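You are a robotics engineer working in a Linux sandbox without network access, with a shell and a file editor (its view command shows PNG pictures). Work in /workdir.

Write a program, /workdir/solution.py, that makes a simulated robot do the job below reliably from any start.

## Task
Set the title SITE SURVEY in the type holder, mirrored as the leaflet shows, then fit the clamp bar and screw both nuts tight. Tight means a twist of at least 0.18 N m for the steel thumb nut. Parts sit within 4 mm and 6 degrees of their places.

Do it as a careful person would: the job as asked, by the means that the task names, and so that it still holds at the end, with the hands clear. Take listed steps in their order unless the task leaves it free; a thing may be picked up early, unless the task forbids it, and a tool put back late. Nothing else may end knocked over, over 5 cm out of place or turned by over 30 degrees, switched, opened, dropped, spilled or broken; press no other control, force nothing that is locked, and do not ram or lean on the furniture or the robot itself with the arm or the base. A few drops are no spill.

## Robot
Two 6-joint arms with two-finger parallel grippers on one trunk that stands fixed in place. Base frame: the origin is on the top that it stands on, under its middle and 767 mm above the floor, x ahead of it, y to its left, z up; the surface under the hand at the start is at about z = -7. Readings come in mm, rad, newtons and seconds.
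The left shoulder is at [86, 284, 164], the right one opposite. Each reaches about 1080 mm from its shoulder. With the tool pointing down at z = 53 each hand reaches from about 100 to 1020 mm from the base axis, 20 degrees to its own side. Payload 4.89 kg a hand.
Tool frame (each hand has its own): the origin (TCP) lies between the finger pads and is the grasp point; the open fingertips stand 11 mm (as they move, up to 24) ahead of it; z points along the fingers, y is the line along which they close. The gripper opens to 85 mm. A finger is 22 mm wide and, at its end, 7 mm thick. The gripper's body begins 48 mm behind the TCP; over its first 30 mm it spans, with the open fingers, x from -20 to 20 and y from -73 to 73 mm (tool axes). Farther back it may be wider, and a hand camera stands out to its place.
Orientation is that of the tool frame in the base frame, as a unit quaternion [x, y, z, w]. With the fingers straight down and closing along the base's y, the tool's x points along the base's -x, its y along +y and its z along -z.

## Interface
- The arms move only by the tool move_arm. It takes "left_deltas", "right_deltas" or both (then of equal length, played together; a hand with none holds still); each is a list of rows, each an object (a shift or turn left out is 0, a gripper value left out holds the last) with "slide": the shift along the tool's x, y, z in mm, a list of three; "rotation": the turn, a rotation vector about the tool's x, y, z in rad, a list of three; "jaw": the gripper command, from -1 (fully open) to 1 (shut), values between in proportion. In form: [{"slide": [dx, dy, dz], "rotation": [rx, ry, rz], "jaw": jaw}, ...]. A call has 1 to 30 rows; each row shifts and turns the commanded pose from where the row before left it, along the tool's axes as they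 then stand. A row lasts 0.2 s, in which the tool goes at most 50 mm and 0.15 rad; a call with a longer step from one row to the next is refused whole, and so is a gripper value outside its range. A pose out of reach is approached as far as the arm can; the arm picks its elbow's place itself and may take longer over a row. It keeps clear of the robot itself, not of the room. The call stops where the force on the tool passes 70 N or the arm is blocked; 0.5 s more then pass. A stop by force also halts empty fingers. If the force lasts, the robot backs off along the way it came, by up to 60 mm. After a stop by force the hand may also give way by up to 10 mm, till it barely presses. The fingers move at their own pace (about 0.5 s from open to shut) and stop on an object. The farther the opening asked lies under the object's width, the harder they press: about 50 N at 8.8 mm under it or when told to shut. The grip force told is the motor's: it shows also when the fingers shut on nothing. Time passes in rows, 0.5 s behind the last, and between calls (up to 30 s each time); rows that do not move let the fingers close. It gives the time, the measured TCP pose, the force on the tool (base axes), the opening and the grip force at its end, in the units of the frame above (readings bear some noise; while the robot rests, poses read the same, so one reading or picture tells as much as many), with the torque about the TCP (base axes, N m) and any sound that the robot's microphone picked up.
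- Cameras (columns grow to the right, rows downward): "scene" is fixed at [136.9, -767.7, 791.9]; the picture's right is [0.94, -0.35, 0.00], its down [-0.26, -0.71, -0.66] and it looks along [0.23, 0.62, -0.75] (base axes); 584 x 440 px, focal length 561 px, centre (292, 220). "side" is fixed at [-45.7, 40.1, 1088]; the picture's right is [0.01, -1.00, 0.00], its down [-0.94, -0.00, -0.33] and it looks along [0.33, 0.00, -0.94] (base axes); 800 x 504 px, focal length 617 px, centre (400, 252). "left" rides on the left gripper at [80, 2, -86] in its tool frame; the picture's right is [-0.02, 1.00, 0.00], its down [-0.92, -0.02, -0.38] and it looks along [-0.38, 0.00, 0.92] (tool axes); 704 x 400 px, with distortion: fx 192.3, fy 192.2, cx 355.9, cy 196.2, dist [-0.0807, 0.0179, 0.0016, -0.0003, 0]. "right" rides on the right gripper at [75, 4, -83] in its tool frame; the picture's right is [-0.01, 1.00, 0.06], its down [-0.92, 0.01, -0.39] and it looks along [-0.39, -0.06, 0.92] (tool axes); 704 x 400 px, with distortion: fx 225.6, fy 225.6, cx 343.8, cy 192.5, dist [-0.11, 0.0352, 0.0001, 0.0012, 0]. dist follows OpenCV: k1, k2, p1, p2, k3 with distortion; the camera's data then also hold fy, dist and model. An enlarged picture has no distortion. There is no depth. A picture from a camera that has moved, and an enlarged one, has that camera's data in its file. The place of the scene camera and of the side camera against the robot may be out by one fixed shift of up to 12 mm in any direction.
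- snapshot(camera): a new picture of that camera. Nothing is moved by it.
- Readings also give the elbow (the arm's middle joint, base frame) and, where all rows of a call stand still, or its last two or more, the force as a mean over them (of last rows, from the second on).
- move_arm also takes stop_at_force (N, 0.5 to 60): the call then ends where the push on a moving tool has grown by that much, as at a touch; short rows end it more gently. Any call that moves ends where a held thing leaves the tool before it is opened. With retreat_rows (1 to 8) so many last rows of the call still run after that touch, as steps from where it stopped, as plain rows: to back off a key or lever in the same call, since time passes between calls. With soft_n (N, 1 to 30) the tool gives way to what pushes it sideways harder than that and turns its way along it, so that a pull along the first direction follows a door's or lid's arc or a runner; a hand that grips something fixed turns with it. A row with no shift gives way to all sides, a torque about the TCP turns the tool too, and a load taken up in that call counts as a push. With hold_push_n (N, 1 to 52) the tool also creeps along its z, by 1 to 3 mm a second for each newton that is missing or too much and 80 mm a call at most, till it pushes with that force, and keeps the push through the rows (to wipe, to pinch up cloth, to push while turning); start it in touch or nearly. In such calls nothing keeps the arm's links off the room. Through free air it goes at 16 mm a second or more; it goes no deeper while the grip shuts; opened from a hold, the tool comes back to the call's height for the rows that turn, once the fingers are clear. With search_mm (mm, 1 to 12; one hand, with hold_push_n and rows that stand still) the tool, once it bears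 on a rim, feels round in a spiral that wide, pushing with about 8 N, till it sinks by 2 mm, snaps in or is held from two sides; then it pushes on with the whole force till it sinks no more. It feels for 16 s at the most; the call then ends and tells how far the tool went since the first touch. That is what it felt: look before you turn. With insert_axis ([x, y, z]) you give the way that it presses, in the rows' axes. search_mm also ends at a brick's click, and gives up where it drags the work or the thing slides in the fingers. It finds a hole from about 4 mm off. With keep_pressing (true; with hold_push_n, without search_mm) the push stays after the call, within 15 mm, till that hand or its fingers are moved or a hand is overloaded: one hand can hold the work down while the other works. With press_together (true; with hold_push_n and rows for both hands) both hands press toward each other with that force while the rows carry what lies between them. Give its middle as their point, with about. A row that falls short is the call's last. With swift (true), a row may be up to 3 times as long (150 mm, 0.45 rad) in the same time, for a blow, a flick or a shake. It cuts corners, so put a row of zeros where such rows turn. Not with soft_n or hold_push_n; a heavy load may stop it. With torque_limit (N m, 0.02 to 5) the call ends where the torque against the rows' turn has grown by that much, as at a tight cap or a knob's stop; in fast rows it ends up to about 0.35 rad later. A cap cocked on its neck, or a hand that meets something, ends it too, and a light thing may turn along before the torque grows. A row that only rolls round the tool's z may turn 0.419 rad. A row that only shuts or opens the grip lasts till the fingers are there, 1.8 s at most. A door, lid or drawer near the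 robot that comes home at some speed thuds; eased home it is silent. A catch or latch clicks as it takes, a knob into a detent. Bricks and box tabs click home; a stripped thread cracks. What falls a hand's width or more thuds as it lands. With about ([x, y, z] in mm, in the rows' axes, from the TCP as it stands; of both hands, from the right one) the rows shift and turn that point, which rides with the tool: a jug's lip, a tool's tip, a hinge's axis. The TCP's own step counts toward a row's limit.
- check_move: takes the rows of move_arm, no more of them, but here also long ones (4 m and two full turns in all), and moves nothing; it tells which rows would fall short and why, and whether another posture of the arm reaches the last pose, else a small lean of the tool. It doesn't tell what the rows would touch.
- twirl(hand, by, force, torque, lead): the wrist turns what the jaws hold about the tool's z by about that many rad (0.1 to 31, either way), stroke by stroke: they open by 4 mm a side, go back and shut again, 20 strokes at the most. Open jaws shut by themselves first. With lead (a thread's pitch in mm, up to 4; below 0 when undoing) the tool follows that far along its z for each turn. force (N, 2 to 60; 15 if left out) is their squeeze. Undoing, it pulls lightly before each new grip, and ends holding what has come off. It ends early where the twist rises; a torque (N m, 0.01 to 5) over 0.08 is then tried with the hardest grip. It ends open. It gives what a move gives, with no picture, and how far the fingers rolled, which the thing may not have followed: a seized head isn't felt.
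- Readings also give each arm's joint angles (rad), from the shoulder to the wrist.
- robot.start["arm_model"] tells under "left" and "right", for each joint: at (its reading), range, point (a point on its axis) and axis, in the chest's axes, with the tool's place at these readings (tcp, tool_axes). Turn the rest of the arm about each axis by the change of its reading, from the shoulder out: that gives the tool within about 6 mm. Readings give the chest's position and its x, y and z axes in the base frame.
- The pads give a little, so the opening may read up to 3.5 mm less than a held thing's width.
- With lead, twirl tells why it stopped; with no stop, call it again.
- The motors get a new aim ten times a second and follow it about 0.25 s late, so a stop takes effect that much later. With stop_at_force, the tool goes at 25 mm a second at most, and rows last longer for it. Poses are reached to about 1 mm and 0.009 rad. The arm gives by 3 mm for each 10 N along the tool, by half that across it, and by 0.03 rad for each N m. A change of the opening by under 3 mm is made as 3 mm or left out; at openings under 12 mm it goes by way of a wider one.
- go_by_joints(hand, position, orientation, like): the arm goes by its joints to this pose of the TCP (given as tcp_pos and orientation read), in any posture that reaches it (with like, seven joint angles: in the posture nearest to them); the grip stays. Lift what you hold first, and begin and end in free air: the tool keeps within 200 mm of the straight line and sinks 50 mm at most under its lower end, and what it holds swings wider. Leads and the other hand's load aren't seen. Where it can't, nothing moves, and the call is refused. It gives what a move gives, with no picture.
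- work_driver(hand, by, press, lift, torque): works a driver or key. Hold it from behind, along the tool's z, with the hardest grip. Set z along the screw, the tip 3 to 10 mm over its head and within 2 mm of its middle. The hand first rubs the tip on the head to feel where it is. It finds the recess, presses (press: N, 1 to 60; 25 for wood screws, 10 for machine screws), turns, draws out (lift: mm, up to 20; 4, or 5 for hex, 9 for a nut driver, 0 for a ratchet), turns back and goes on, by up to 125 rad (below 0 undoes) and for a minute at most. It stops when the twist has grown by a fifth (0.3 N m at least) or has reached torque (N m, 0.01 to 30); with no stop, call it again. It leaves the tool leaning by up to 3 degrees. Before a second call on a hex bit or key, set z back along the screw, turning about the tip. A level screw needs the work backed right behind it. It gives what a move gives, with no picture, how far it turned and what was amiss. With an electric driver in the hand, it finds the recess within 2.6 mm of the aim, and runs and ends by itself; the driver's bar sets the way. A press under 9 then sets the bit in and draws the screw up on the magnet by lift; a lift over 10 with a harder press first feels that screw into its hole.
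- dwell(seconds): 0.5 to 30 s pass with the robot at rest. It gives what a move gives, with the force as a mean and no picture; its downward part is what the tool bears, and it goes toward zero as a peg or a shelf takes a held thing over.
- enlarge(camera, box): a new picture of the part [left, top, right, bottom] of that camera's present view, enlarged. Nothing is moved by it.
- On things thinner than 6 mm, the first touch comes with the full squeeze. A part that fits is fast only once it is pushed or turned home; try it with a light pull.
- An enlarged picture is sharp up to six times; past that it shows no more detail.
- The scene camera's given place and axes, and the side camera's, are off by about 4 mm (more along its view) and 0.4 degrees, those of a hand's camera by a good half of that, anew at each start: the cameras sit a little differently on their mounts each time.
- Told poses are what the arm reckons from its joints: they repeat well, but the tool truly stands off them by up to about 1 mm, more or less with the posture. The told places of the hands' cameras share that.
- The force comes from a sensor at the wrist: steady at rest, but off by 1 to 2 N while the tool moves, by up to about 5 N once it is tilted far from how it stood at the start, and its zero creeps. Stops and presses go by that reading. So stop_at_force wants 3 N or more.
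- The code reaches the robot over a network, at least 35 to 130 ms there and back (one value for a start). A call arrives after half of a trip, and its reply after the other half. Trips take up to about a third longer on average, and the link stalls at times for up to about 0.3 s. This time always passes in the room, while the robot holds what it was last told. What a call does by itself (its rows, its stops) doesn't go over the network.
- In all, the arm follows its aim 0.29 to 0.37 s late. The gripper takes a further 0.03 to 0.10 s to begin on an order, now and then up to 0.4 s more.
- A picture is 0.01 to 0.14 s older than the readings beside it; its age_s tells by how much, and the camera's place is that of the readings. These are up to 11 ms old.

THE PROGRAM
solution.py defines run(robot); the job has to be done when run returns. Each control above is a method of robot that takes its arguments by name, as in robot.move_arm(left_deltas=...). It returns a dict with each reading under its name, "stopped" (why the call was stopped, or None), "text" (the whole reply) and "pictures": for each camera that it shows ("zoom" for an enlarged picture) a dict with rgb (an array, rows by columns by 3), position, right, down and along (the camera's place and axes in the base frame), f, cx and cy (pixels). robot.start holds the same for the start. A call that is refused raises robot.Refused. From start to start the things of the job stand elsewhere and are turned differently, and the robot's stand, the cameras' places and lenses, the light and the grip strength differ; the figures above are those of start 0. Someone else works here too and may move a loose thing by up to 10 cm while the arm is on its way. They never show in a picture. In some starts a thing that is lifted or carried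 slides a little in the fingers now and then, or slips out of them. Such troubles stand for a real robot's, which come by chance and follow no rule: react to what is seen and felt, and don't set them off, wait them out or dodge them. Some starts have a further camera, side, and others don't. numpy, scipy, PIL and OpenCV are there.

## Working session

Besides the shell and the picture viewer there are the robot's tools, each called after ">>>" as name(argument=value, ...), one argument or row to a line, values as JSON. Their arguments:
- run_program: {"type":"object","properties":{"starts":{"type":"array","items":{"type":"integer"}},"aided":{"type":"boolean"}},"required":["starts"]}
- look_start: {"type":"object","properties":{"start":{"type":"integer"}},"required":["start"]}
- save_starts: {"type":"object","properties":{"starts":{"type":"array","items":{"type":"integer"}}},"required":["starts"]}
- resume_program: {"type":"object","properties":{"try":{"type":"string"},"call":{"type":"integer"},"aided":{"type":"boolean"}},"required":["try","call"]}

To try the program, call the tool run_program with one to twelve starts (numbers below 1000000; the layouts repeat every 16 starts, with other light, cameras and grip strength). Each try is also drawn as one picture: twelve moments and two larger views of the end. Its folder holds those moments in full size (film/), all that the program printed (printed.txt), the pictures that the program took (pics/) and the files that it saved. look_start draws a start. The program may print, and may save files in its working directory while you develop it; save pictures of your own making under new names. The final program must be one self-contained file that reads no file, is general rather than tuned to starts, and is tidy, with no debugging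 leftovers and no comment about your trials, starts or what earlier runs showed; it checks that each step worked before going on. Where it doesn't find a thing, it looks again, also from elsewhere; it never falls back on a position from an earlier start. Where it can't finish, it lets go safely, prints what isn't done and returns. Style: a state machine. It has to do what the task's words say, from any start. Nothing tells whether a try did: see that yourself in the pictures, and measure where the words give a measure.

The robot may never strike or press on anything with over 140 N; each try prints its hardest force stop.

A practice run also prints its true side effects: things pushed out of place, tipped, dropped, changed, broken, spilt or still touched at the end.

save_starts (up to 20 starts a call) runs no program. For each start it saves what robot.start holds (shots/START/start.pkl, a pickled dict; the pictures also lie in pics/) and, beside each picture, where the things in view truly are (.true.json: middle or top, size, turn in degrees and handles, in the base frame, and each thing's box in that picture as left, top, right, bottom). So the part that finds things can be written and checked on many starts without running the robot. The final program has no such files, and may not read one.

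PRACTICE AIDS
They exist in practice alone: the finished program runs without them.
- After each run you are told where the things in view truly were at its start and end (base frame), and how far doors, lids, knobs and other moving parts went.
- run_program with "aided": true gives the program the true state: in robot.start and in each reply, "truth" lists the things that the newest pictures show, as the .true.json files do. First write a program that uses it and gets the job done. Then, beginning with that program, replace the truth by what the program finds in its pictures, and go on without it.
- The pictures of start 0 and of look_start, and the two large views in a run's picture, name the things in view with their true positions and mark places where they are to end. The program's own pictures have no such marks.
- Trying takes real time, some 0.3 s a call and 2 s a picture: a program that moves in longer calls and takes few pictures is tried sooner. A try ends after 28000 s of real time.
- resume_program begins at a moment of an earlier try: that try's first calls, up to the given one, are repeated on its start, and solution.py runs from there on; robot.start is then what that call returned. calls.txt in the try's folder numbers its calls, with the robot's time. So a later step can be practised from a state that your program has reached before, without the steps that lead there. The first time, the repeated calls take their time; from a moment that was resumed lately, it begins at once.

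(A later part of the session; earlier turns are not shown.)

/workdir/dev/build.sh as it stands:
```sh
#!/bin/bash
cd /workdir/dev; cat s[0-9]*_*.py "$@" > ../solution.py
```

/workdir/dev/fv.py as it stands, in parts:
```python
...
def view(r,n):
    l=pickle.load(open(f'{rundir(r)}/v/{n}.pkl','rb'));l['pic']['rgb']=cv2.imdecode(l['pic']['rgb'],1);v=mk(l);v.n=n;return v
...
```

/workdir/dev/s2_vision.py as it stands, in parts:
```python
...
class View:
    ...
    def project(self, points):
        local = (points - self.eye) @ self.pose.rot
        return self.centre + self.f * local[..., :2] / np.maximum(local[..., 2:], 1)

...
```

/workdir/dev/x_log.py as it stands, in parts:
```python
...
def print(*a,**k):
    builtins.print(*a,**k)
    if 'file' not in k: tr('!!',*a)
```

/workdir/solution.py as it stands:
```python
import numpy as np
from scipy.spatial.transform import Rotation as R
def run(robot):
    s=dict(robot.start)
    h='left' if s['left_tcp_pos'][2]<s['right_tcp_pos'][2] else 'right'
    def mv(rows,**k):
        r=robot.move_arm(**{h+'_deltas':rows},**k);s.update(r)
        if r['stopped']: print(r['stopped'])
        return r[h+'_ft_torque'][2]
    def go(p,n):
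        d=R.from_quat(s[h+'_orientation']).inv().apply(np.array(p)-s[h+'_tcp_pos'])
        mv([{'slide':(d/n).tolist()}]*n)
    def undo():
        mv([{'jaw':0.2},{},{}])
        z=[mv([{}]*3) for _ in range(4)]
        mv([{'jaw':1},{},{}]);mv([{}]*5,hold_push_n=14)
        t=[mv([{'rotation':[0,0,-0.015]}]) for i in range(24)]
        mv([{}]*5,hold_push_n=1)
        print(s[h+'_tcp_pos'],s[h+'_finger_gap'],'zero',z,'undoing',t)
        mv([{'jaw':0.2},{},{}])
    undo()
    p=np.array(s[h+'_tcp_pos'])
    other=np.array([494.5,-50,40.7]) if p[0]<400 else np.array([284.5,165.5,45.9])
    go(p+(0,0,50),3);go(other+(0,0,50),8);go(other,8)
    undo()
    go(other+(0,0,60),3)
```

```bash
cd /workdir; (cd dev; ./build.sh); for s in 1072 1073 1074 1081 1082 1085; do echo == $s; grep -B4 -E 'sits badly' runs/035_start$s/trace.txt | grep -E 'refit|locate|load firm' | cut -c1-190; done; echo; grep -B16 'has not caught' runs/035_start1078/trace.txt | cut -c1-200
```

```text
== 1072
 682.5    refit #117 [146] 'Y' 0.75 [-0.4   0.15 -0.44  0.28 -0.15  0.17]
 682.5    locate #118 [146] 'Y' at [288.7 -33.3  48.3] yaw 1.5 up [-0.01  0.    1.  ] sc 0.961 score 0.87 [ 1.3  -0.    0.97 -0.    0.4   0.  ]
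 682.5   load firm False [-4.9 -0.  28.5] tilt 0.42
 711.1    refit #125 [152] 'Y' 0.76 [-0.12  0.19 -0.31  0.35 -0.31  0.01]
 711.1    locate #126 [152] 'Y' at [288.7 -33.9  48.2] yaw 1.7 up [-0.01  0.    1.  ] sc 0.961 score 0.90 [ 1.54 -0.16  1.12  0.    0.33  0.  ]
 711.1   load firm False [-4.8 -0.1 28.5] tilt 0.34
== 1073
 318.7    refit #42 [85] 'I' 0.97 [ 1.25 -0.46 -0.39  0.01  1.57 -0.06]
 318.7    locate #43 [85] 'I' at [329.8 121.2  50.7] yaw 155.2 up [-0. -0.  1.] sc 1.085 score 0.99 [-0.44 -0.55  0.64 -0.   -0.05 -0.  ]
 318.7   load firm False [ 6.3  0.  28.9] tilt 0.06
 791.0    refit #121 [188] 'R' 0.56 [-1.26  0.34  0.02 -1.    1.79 -0.49]
 791.0    locate #122 [188] 'R' at [408.7  82.8  48.9] yaw 155.0 up [-0.02  0.    1.  ] sc 1.085 score 0.97 [-1.2   0.33 -1.6  -0.    1.32 -0.  ]
 791.0   load firm False [ 2.8  0.  31.3] tilt 1.55
 826.4    refit #128 [194] 'R' 0.65 [-1.77  0.77  0.01 -0.24 -0.13 -0.05]
 826.4    locate #129 [194] 'R' at [405.8  84.6  48.4] yaw 155.5 up [-0.03  0.    1.  ] sc 1.085 score 0.87 [ 1.43  0.26 -1.85  0.    2.11 -0.  ]
 826.4   load firm False [-5.4  0.1 32.3] tilt 1.84
== 1074
 699.4    refit #115 [146] 'E' 0.74 [-2.18  0.53 -0.28  0.29  0.61  0.  ]
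 699.4    locate #116 [146] 'E' at [ 418.8 -110.5   44.7] yaw 176.2 up [-0.15 -0.    0.99] sc 0.951 score 0.83 [-1.4   0.   -1.65  0.    9.04 -0.  ]
 699.4   load firm False [-6.2 -0.2 31.4] tilt 9.27
== 1081
 547.1    refit #75 [117] ' ' 0.67 [-0.51 -0.06  0.03  0.47  1.01  0.13]
 547.1    locate #76 [117] ' ' at [349.2  78.1  52.5] yaw 33.4 up [-0.01  0.    1.  ] sc 1.021 score 0.77 [ 2.48  0.06  0.99  0.    0.3  -0.  ]
 547.1   load firm False [-9.6 -0.1 29.8] tilt 0.55
== 1082
1125.7    refit #161 [178] 'nut' 0.76 [-0.46  0.17 -0.02 -0.14 -0.16  0.  ]
1125.7    locate #162 [178] 'nut' at [388.8 140.4  58.3] yaw 89.9 up [-0.41 -0.    0.91] sc 0.983 score 0.41 [ 7.62 -0.16  5.77 -0.   24.23  0.  ]
1125.7   load firm False [ 0.3  0.2 22.5] tilt 0.11
== 1085
 746.5    refit #111 [148] 'R' 0.71 [-1.85 -0.   -0.26 -0.04  0.53  0.17]
 746.5    locate #112 [148] 'R' at [400.1  38.9  50.3] yaw -119.6 up [-0.13  0.    0.99] sc 1.000 score 0.81 [-1.4   0.34 -0.33 -0.01  7.37  0.  ]
 746.5   load firm False [-4.4  0.5 29.8] tilt 7.30
 773.6    refit #118 [154] 'R' 0.70 [-1.63  0.49 -0.4   0.13  0.21 -0.07]
 773.6    locate #119 [154] 'R' at [399.2  38.9  48.7] yaw -119.3 up [-0.11  0.    0.99] sc 1.000 score 0.90 [-0.78  0.73 -0.61  0.    6.5  -0.  ]
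 773.6   load firm False [-4.5  0.5 30.3] tilt 6.65

 809.9 PLACE_NUT 12 call 654 cpu 119
 813.1     mv r 11 [244.9  42.2  80.9] top 82 err [-0.26  0.04  1.43  0.13  0.09  0.17] F [ 0.1  0.3 -0.1] off [ 0.19 -0.1  32.69]
 813.1    refit #136 [196] 'nut' 0.94 [-0.29 -0.5  -0.04  0.04  0.46 -0.01]
 813.1   load firm True [ 0.1  0.  23. ] tilt 0.32
 813.1    locate #137 [196] 'holder' at [352.4  25.2  14.3] yaw 179.2 up [0. 0. 1.] sc 0.971 score 0.91 [ 1.06  0.65  0.    0.   -0.   -0.14]
 813.1   track #138 [196] 'holder' 0.89 [ 1.04  0.7   0.    0.   -0.   -0.16]
 813.1    refit #139 [196] 'holder' 0.93 [ 0.09  0.04  0.    0.    0.   -0.04]
 813.1    refit #140 [196] 'holder' 0.89 [ 0.04 -0.25 -0.    0.   -0.   -0.  ]
 815.2     mv r 5 [244.3  41.   56.6] err [ 0.9   0.4   0.27  0.02  0.11 -0.19] F [-0.2  0.6  0.1] off [-0.77  0.68  8.35]
 816.3     mv r 2 [244.4  42.   56.8] err [ 0.65 -0.58  0.07  0.02  0.11 -0.19] F [ 0.   0.4 -0.1] off [-0.86 -0.32  8.55]
 817.4     mv r 2 [243.9  42.2  57.6] err [ 0.11 -0.59 -0.73 -0.19 -0.43  0.28] F [-0.1  0.7  0.2] off [-0.06 -0.5   9.35]
 818.6     mv r 2 [243.7  41.9  56.4] err [ 0.02 -0.24  0.47  0.    0.   -0.19] F [ 0.7  0.3 -0.1] off [-0.1  -0.22  8.15]
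 819.8   call 662 move_arm stopped in row 3 (right hand): the force on the tool changed by as much as was asked; the commanded pose now lies on the row's line, as far along as the tool got
 819.8   touch True [0.21 0.22 7.13] [-0.1  0.3  0.4]
 819.8 START_NUT 12 call 662 cpu 119
 823.8     mv r 16 [244.7  42.   55.4] top 56 err [-0.83 -0.37  0.1   0.2  -0.3   0.17] F [1.5 1.5 4.4] off [-1.08 -0.32  7.15]
 825.8 !! START_NUT: the thumb nut has not caught the thread.
```

```bash
cd /workdir/dev; sed -n 1,60p s0_head.py; cat s4_plan.py
```

```text
"""Sets the title SITE SURVEY in the type holder, fits the clamp bar and tightens both nuts.

The hands' cameras map the desk, and each part is located by fitting a model of its edges to
close views. The state machine, Job, then fills the seats on the holder one after the other:

    PREPARE -> SURVEY -> CHOOSE -> FEEL -> CHOOSE
    CHOOSE -> PICK -> SET_PIECE -> VERIFY -> CHOOSE
                   -> FIT_BAR -> VERIFY -> CHOOSE
                   -> PLACE_NUT -> START_NUT -> RUN_DOWN -> TIGHTEN -> VERIFY -> CHOOSE
                   -> PUT_DOWN -> RECHECK -> CHOOSE   (to take a part anew)
    a setback in any of these -> RECOVER -> RECHECK -> CHOOSE
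    all seats filled -> REVIEW -> LEAVE
    too many setbacks -> GIVE_UP -> LEAVE

Lengths are in mm and angles in degrees, but for what goes to the robot.
"""

import copy
import itertools
from collections import Counter
from contextlib import suppress
from dataclasses import dataclass, replace
from enum import Enum, auto
from functools import cached_property, lru_cache

import cv2
import numpy as np
from scipy.spatial import cKDTree
from scipy.spatial.distance import cdist
from scipy.spatial.transform import Rotation

# ---------------------------------------------------------------- geometry

X, Y, Z = np.eye(3)
DOWN = np.diag([-1.0, 1.0, -1.0])


def unit(v):
    return v / np.maximum(np.linalg.norm(v, axis=-1, keepdims=True), 1e-9)


def turn(axis, degrees):
    return cv2.Rodrigues(unit(axis) * np.radians(degrees))[0]


def rotvec(rot):
    return Rotation.from_matrix(rot).as_rotvec()


def from_rotvec(v):
    return Rotation.from_rotvec(v).as_matrix()


def degrees_between(a, b):
    """The angle between two directions, or between two rotations."""
    if a.ndim == 2:
        return np.degrees(np.linalg.norm(rotvec(a.T @ b)))
    return np.degrees(np.arccos(np.clip(unit(a) @ unit(b), -1, 1)))




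# ---------------------------------------------------------------- room to move, and ways to hold a part

HOVER = 45.0
ROOMY = 25.0
LOW_THINGS = 18.0
MOST_LEAN = 57.0


def stand_points(arms):
    """Points on the robot's own stand: the feet and plates of the arms, and the pole between them."""
    points = [at_height(circle(0, 0, 62 if z < 130 else 35), z) for z in range(0, 400, 12)]
    for arm in arms:
        points += [at_height(circle(*arm.base[:2], 76), z) for z in range(0, 110, 12)]
        points.append(at_height(grid(12, 96, 96) + arm.base[:2], 2))
    return np.vstack(points)


class Obstacles:
    """Points that a hand has to stay clear of, above a desk."""

    def __init__(self, points, desk):
        self.points, self.tree, self.desk = points, cKDTree(points), desk

    def room(self, arm, pose, gap, load=None):
        """The least distance from the wrist, the hand and its load (tool frame) to an obstacle."""
        wrist, shoulder = np.split(arm.joints(pose.pos, pose.rot[:, 2]), [3])
        rooms = [self.tree.query(wrist)[0].min() - JOINT_RADIUS, wrist[:, 2].min() - self.desk - JOINT_RADIUS,
                 cdist(wrist, arm.neighbour).min() - LINK_RADIUS - JOINT_RADIUS]
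        for body in arm.bodies(pose, gap, load):
            half = np.ptp(body.shape.corners, axis=0) / 2 + ROOMY
            near = self.points[np.all(np.abs(body.local(self.points) - body.shape.middle) < half, 1)]
            rooms += [body.distance(near).min(initial=ROOMY), body.distance(shoulder)[0] - LINK_RADIUS,
                      body.distance(arm.neighbour).min() - JOINT_RADIUS]
        return min(rooms)

    def room_to_pass(self, arm, pose, gap, load):
        """The room for a hand on its way, which also has to clear the boards and what else lies flat."""
        lowest = min(body.corners[:, 2].min() for body in arm.bodies(pose, gap, load))
        return min(lowest - self.desk - LOW_THINGS, self.room(arm, pose, gap, load))


def crowding(room):
    """The cost of working with so little room."""
    return 10 * np.exp(-room / 4) if room > -1 else np.inf


def cheapest(options, surcharge):
    """Of the (cost, option) pairs, the option that costs least with its surcharge, or None."""
    best, least = None, np.inf
    for cost, option in sorted(options, key=lambda pair: pair[0]):
        if cost >= least - 0.1:
            break
        cost += surcharge(option)
        if cost < least:
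            best, least = option, cost
    return best


@dataclass
class Grasp:
    """A way to take a part. hold is the tool's pose in the part's frame.

    rest is None if the part can go to its seat like this. Otherwise it is put down on the way,
    with the axis rest pointing up, and taken anew.
    """

    arm: Arm
    part: Body
    hold: Pose
    width: float
    opening: float
    rest: np.ndarray = None

    @property
    def tool(self):
        return self.part.pose @ self.hold


def variants(part):
    """The part in each of the frames that its symmetry makes alike."""
    count = {"nut": 24, "bar": 2, "I": 2, " ": 2}.get(part.name, 1)
    return [part.turned(turn(Z, 360 * i / count)) for i in range(count)]


def seating_holds(part):
    """The holds with which the fingers clear the holder and what is on it, and the width between them.

    A piece is held with the pads' edges just short of the side that meets its neighbour.
    """
    scale = part.scale
    if part.name == "nut":
        width, yaws, tip = 2 * NUT_RADIUS, (0,), (0, 0, 4.2)
    elif part.name == "bar":
        width, yaws, tip = 2 * KNOB_RADIUS, (-90, 90), (0, -2, BAR_THICKNESS * scale + 2)
    else:
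        width, yaws, tip = DEPTH, (0, 180), (WIDTHS[part.name] * scale / 2 - 12.4, 0, (FENCE_TOP - FLOOR) * scale + 2.3)
    width *= scale
    return [Pose(upright(yaw), tip).backed(tip_ahead(width)) for yaw in yaws], width


def handle_of(part):
    """The middle of what the fingers may take, the points that they must stay above, and the ways to close."""
    if part.name in WIDTHS:
        closings = [(s * axis, size) for axis, size in zip((X, Y, Z), piece_size(part.name)) for s in (-1, 1)]
        return part.shape.middle, part.shape.corners, closings
    axes = at_height(circle(0, 0, 1, 24), 0)
    if part.name == "nut":
        return NUT.middle, NUT.corners, [(axis, 2 * NUT_RADIUS) for axis in axes]
    collar = at_height(circle(0, 0, 1), BAR_THICKNESS)
    return Z * (BAR_THICKNESS + KNOB_TOP) / 2, collar, [(axis, 2 * KNOB_RADIUS) for axis in axes]


def shifting_holds(arm, part, rest):
    """The holds by which the part can be lifted as it lies and put down with the axis rest up.

    Each comes with the width between the fingers and a cost. The bar is steadiest between
    fingers that close along it.
    """
    middle, ground, closings = handle_of(part)
    ups = np.array([part.up, rest])
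    for closing, width in closings:
        if np.abs(ups @ closing).max() > 0.55:
            continue
        width *= part.scale
        down = unit(across(-ups.sum(0), closing))
        for lean, (clearance, cost) in itertools.product(range(-52, 53, 4), ((9.2, 0.0), (7.2, 0.7), (1.3, 1.0))):
            rot = turn(closing, lean) @ np.c_[np.cross(closing, down), closing, down]
            if max(degrees_between(-rot[:, 2], up) for up in ups) > MOST_LEAN:
                continue
            hold, raised = Pose(rot, middle * part.scale).backed(tip_ahead(width) - 3), 0.0
            for up in ups:
                hand, camera = arm.bodies(hold, width + 4)
                bulk = np.vstack([hand.corners[hand.shape.corners[:, 2] < -30], camera.corners])
                floor = part.scale * (ground @ up).min()
                lift = max(0.0, floor + clearance - (hand.corners @ up).min(), floor + 10 - (bulk @ up).min())
                hold, raised = hold.shifted(lift * unit(across(up, closing))), raised + lift
            if raised < 6:
                yield hold, width, cost + abs(lean) / 30 + raised / 3 + 1.5 * abs(closing[1]) * (part.name == "bar")


def rests_of(part):
    """The axes that may point up after putting the part down, each with the steps that it leaves to do."""
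    if part.name in WIDTHS and part.up[2] < 0.7:
        return [(Z, 1)] + [(axis, 2) for axis in (X, -X, Y, -Y)]
    return [(Z, 1)]


def nearest_rest(arm, load, rest):
    """The axis of the load nearest to rest that can point up while the hand stays off the desk."""
    for share in np.linspace(0, 1, 13):
        up = unit((1 - share) * rest - share * load.up)
        hand, camera, part = (body.corners @ load.pose.rot @ up for body in arm.bodies(Pose(), arm.gap + 9, load))
        if min(hand.min() + 0.5, camera.min() - 7) > part.min():
            break
    return up


def roughness(grasp):
    """From 0 to 1, how clearly edges show on the ground where the fingertips come down close to it."""
    part, half = grasp.part, grasp.opening / 2
    ground = part.corners[:, 2].min()
    tips = grid(1.0, PAD_HALF_WIDTH + 2, half + PAD_THICKNESS + 5)
    tips = grasp.tool(at_height(tips[np.abs(tips[:, 1]) > grasp.width / 2 + 1], tip_ahead(grasp.opening)))
    tips = at_height(tips[tips[:, 2] < ground + 9, :2], ground)
    found = [0.0]
    for view in part.views:
        shown = view.shows(tips) & ~part.hides(tips, view.eye, 2.0)
        if shown.sum() > 20:
            energy = sample(view.structure, view.project(tips[None, shown]))[0] @ (1, 0, 1)
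            found.append(np.sort(energy / (energy + 1.5))[-20:].mean())
    return max(found) ** 2
```

View /workdir/runs/035_start1073/film.png

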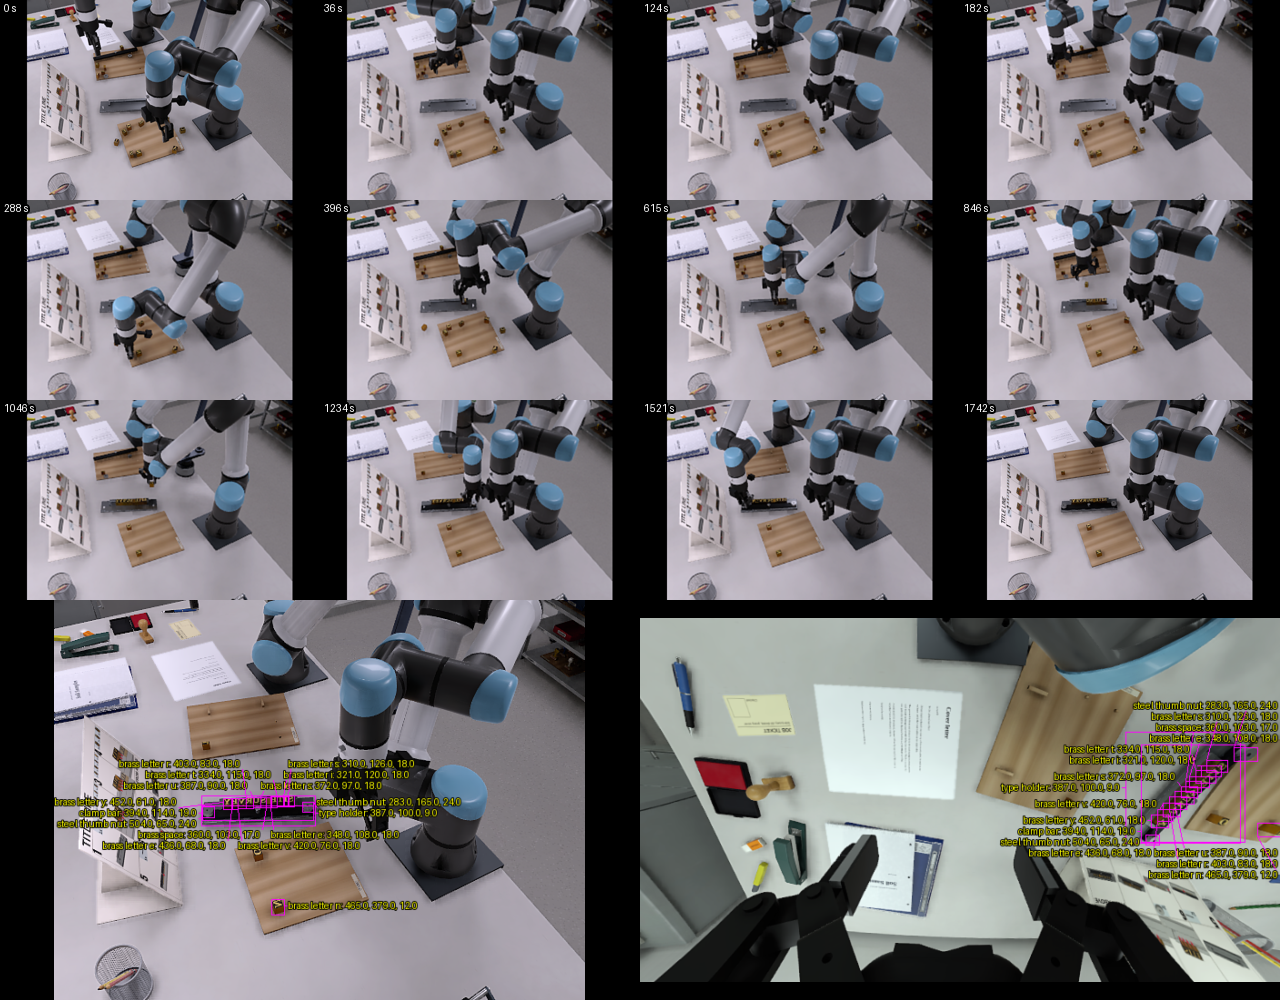

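```bash
cd /workdir/dev; cat > t50.py <<'E'
from fv import *
ims=[]
for run,c,yaw in (('035_start1078',(672,43,130),-78),('035_start1083',(675,110,119),-97)):
    best=[]
    for i in range(32):
        v=view(run,i);p=v.project(np.array([c],float))[0]
        h,w=v.rgb.shape[:2]
        best.append((np.hypot((p[0]-w/2)/w,(p[1]-h/2)/h),i))
    for _,i in sorted(best)[:2]:
        v=view(run,i);print(run,i,v.rgb.shape);ims.append(cv2.resize(v.rgb,(800,455))[...,::-1])
cv2.imwrite('/workdir/pics/a.png',np.vstack([np.hstack(ims[:2]),np.hstack(ims[2:])]))
E
python3 t50.py; ls ../pics | head -40
```

```text
035_start1078 31 (397, 704, 3)
035_start1078 13 (397, 704, 3)
035_start1083 11 (397, 704, 3)
035_start1083 13 (397, 704, 3)
a.png
b.png
m0.png
m1.png
m2.png
m3.png
```

View /workdir/pics/a.png

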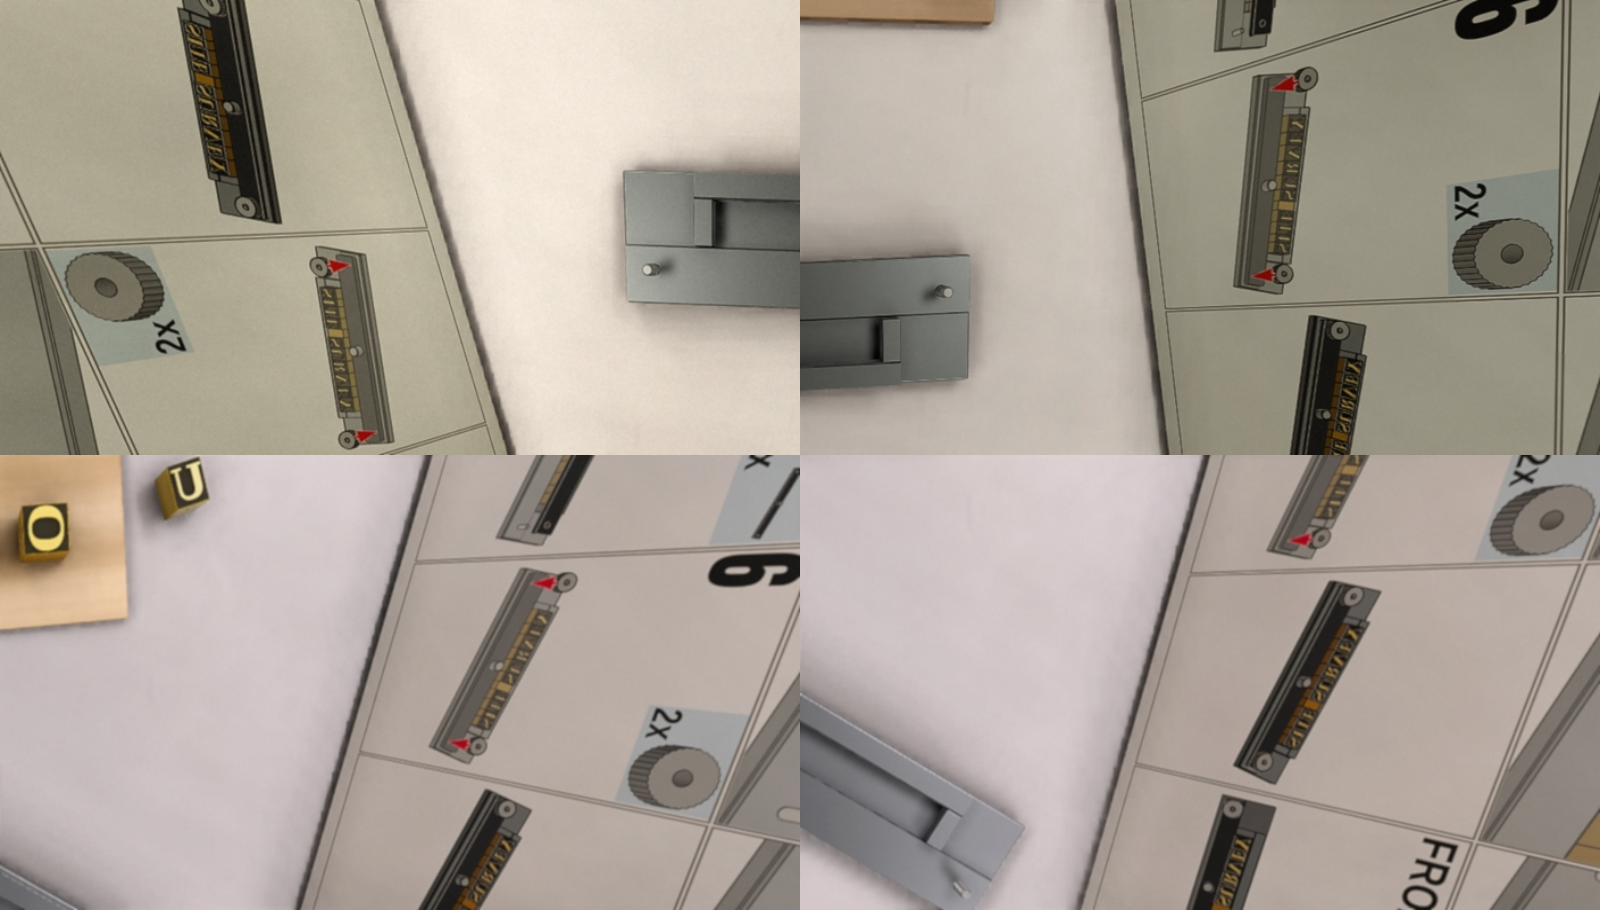

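```bash
cd /workdir/dev; ./build.sh x_log.py; tail -3 ../solution.py; ls ../runs | tail -3
```

```text
def print(*a,**k):
    builtins.print(*a,**k)
    if 'file' not in k: tr('!!',*a)
035_start1085
036_start1083
037_start1073
```

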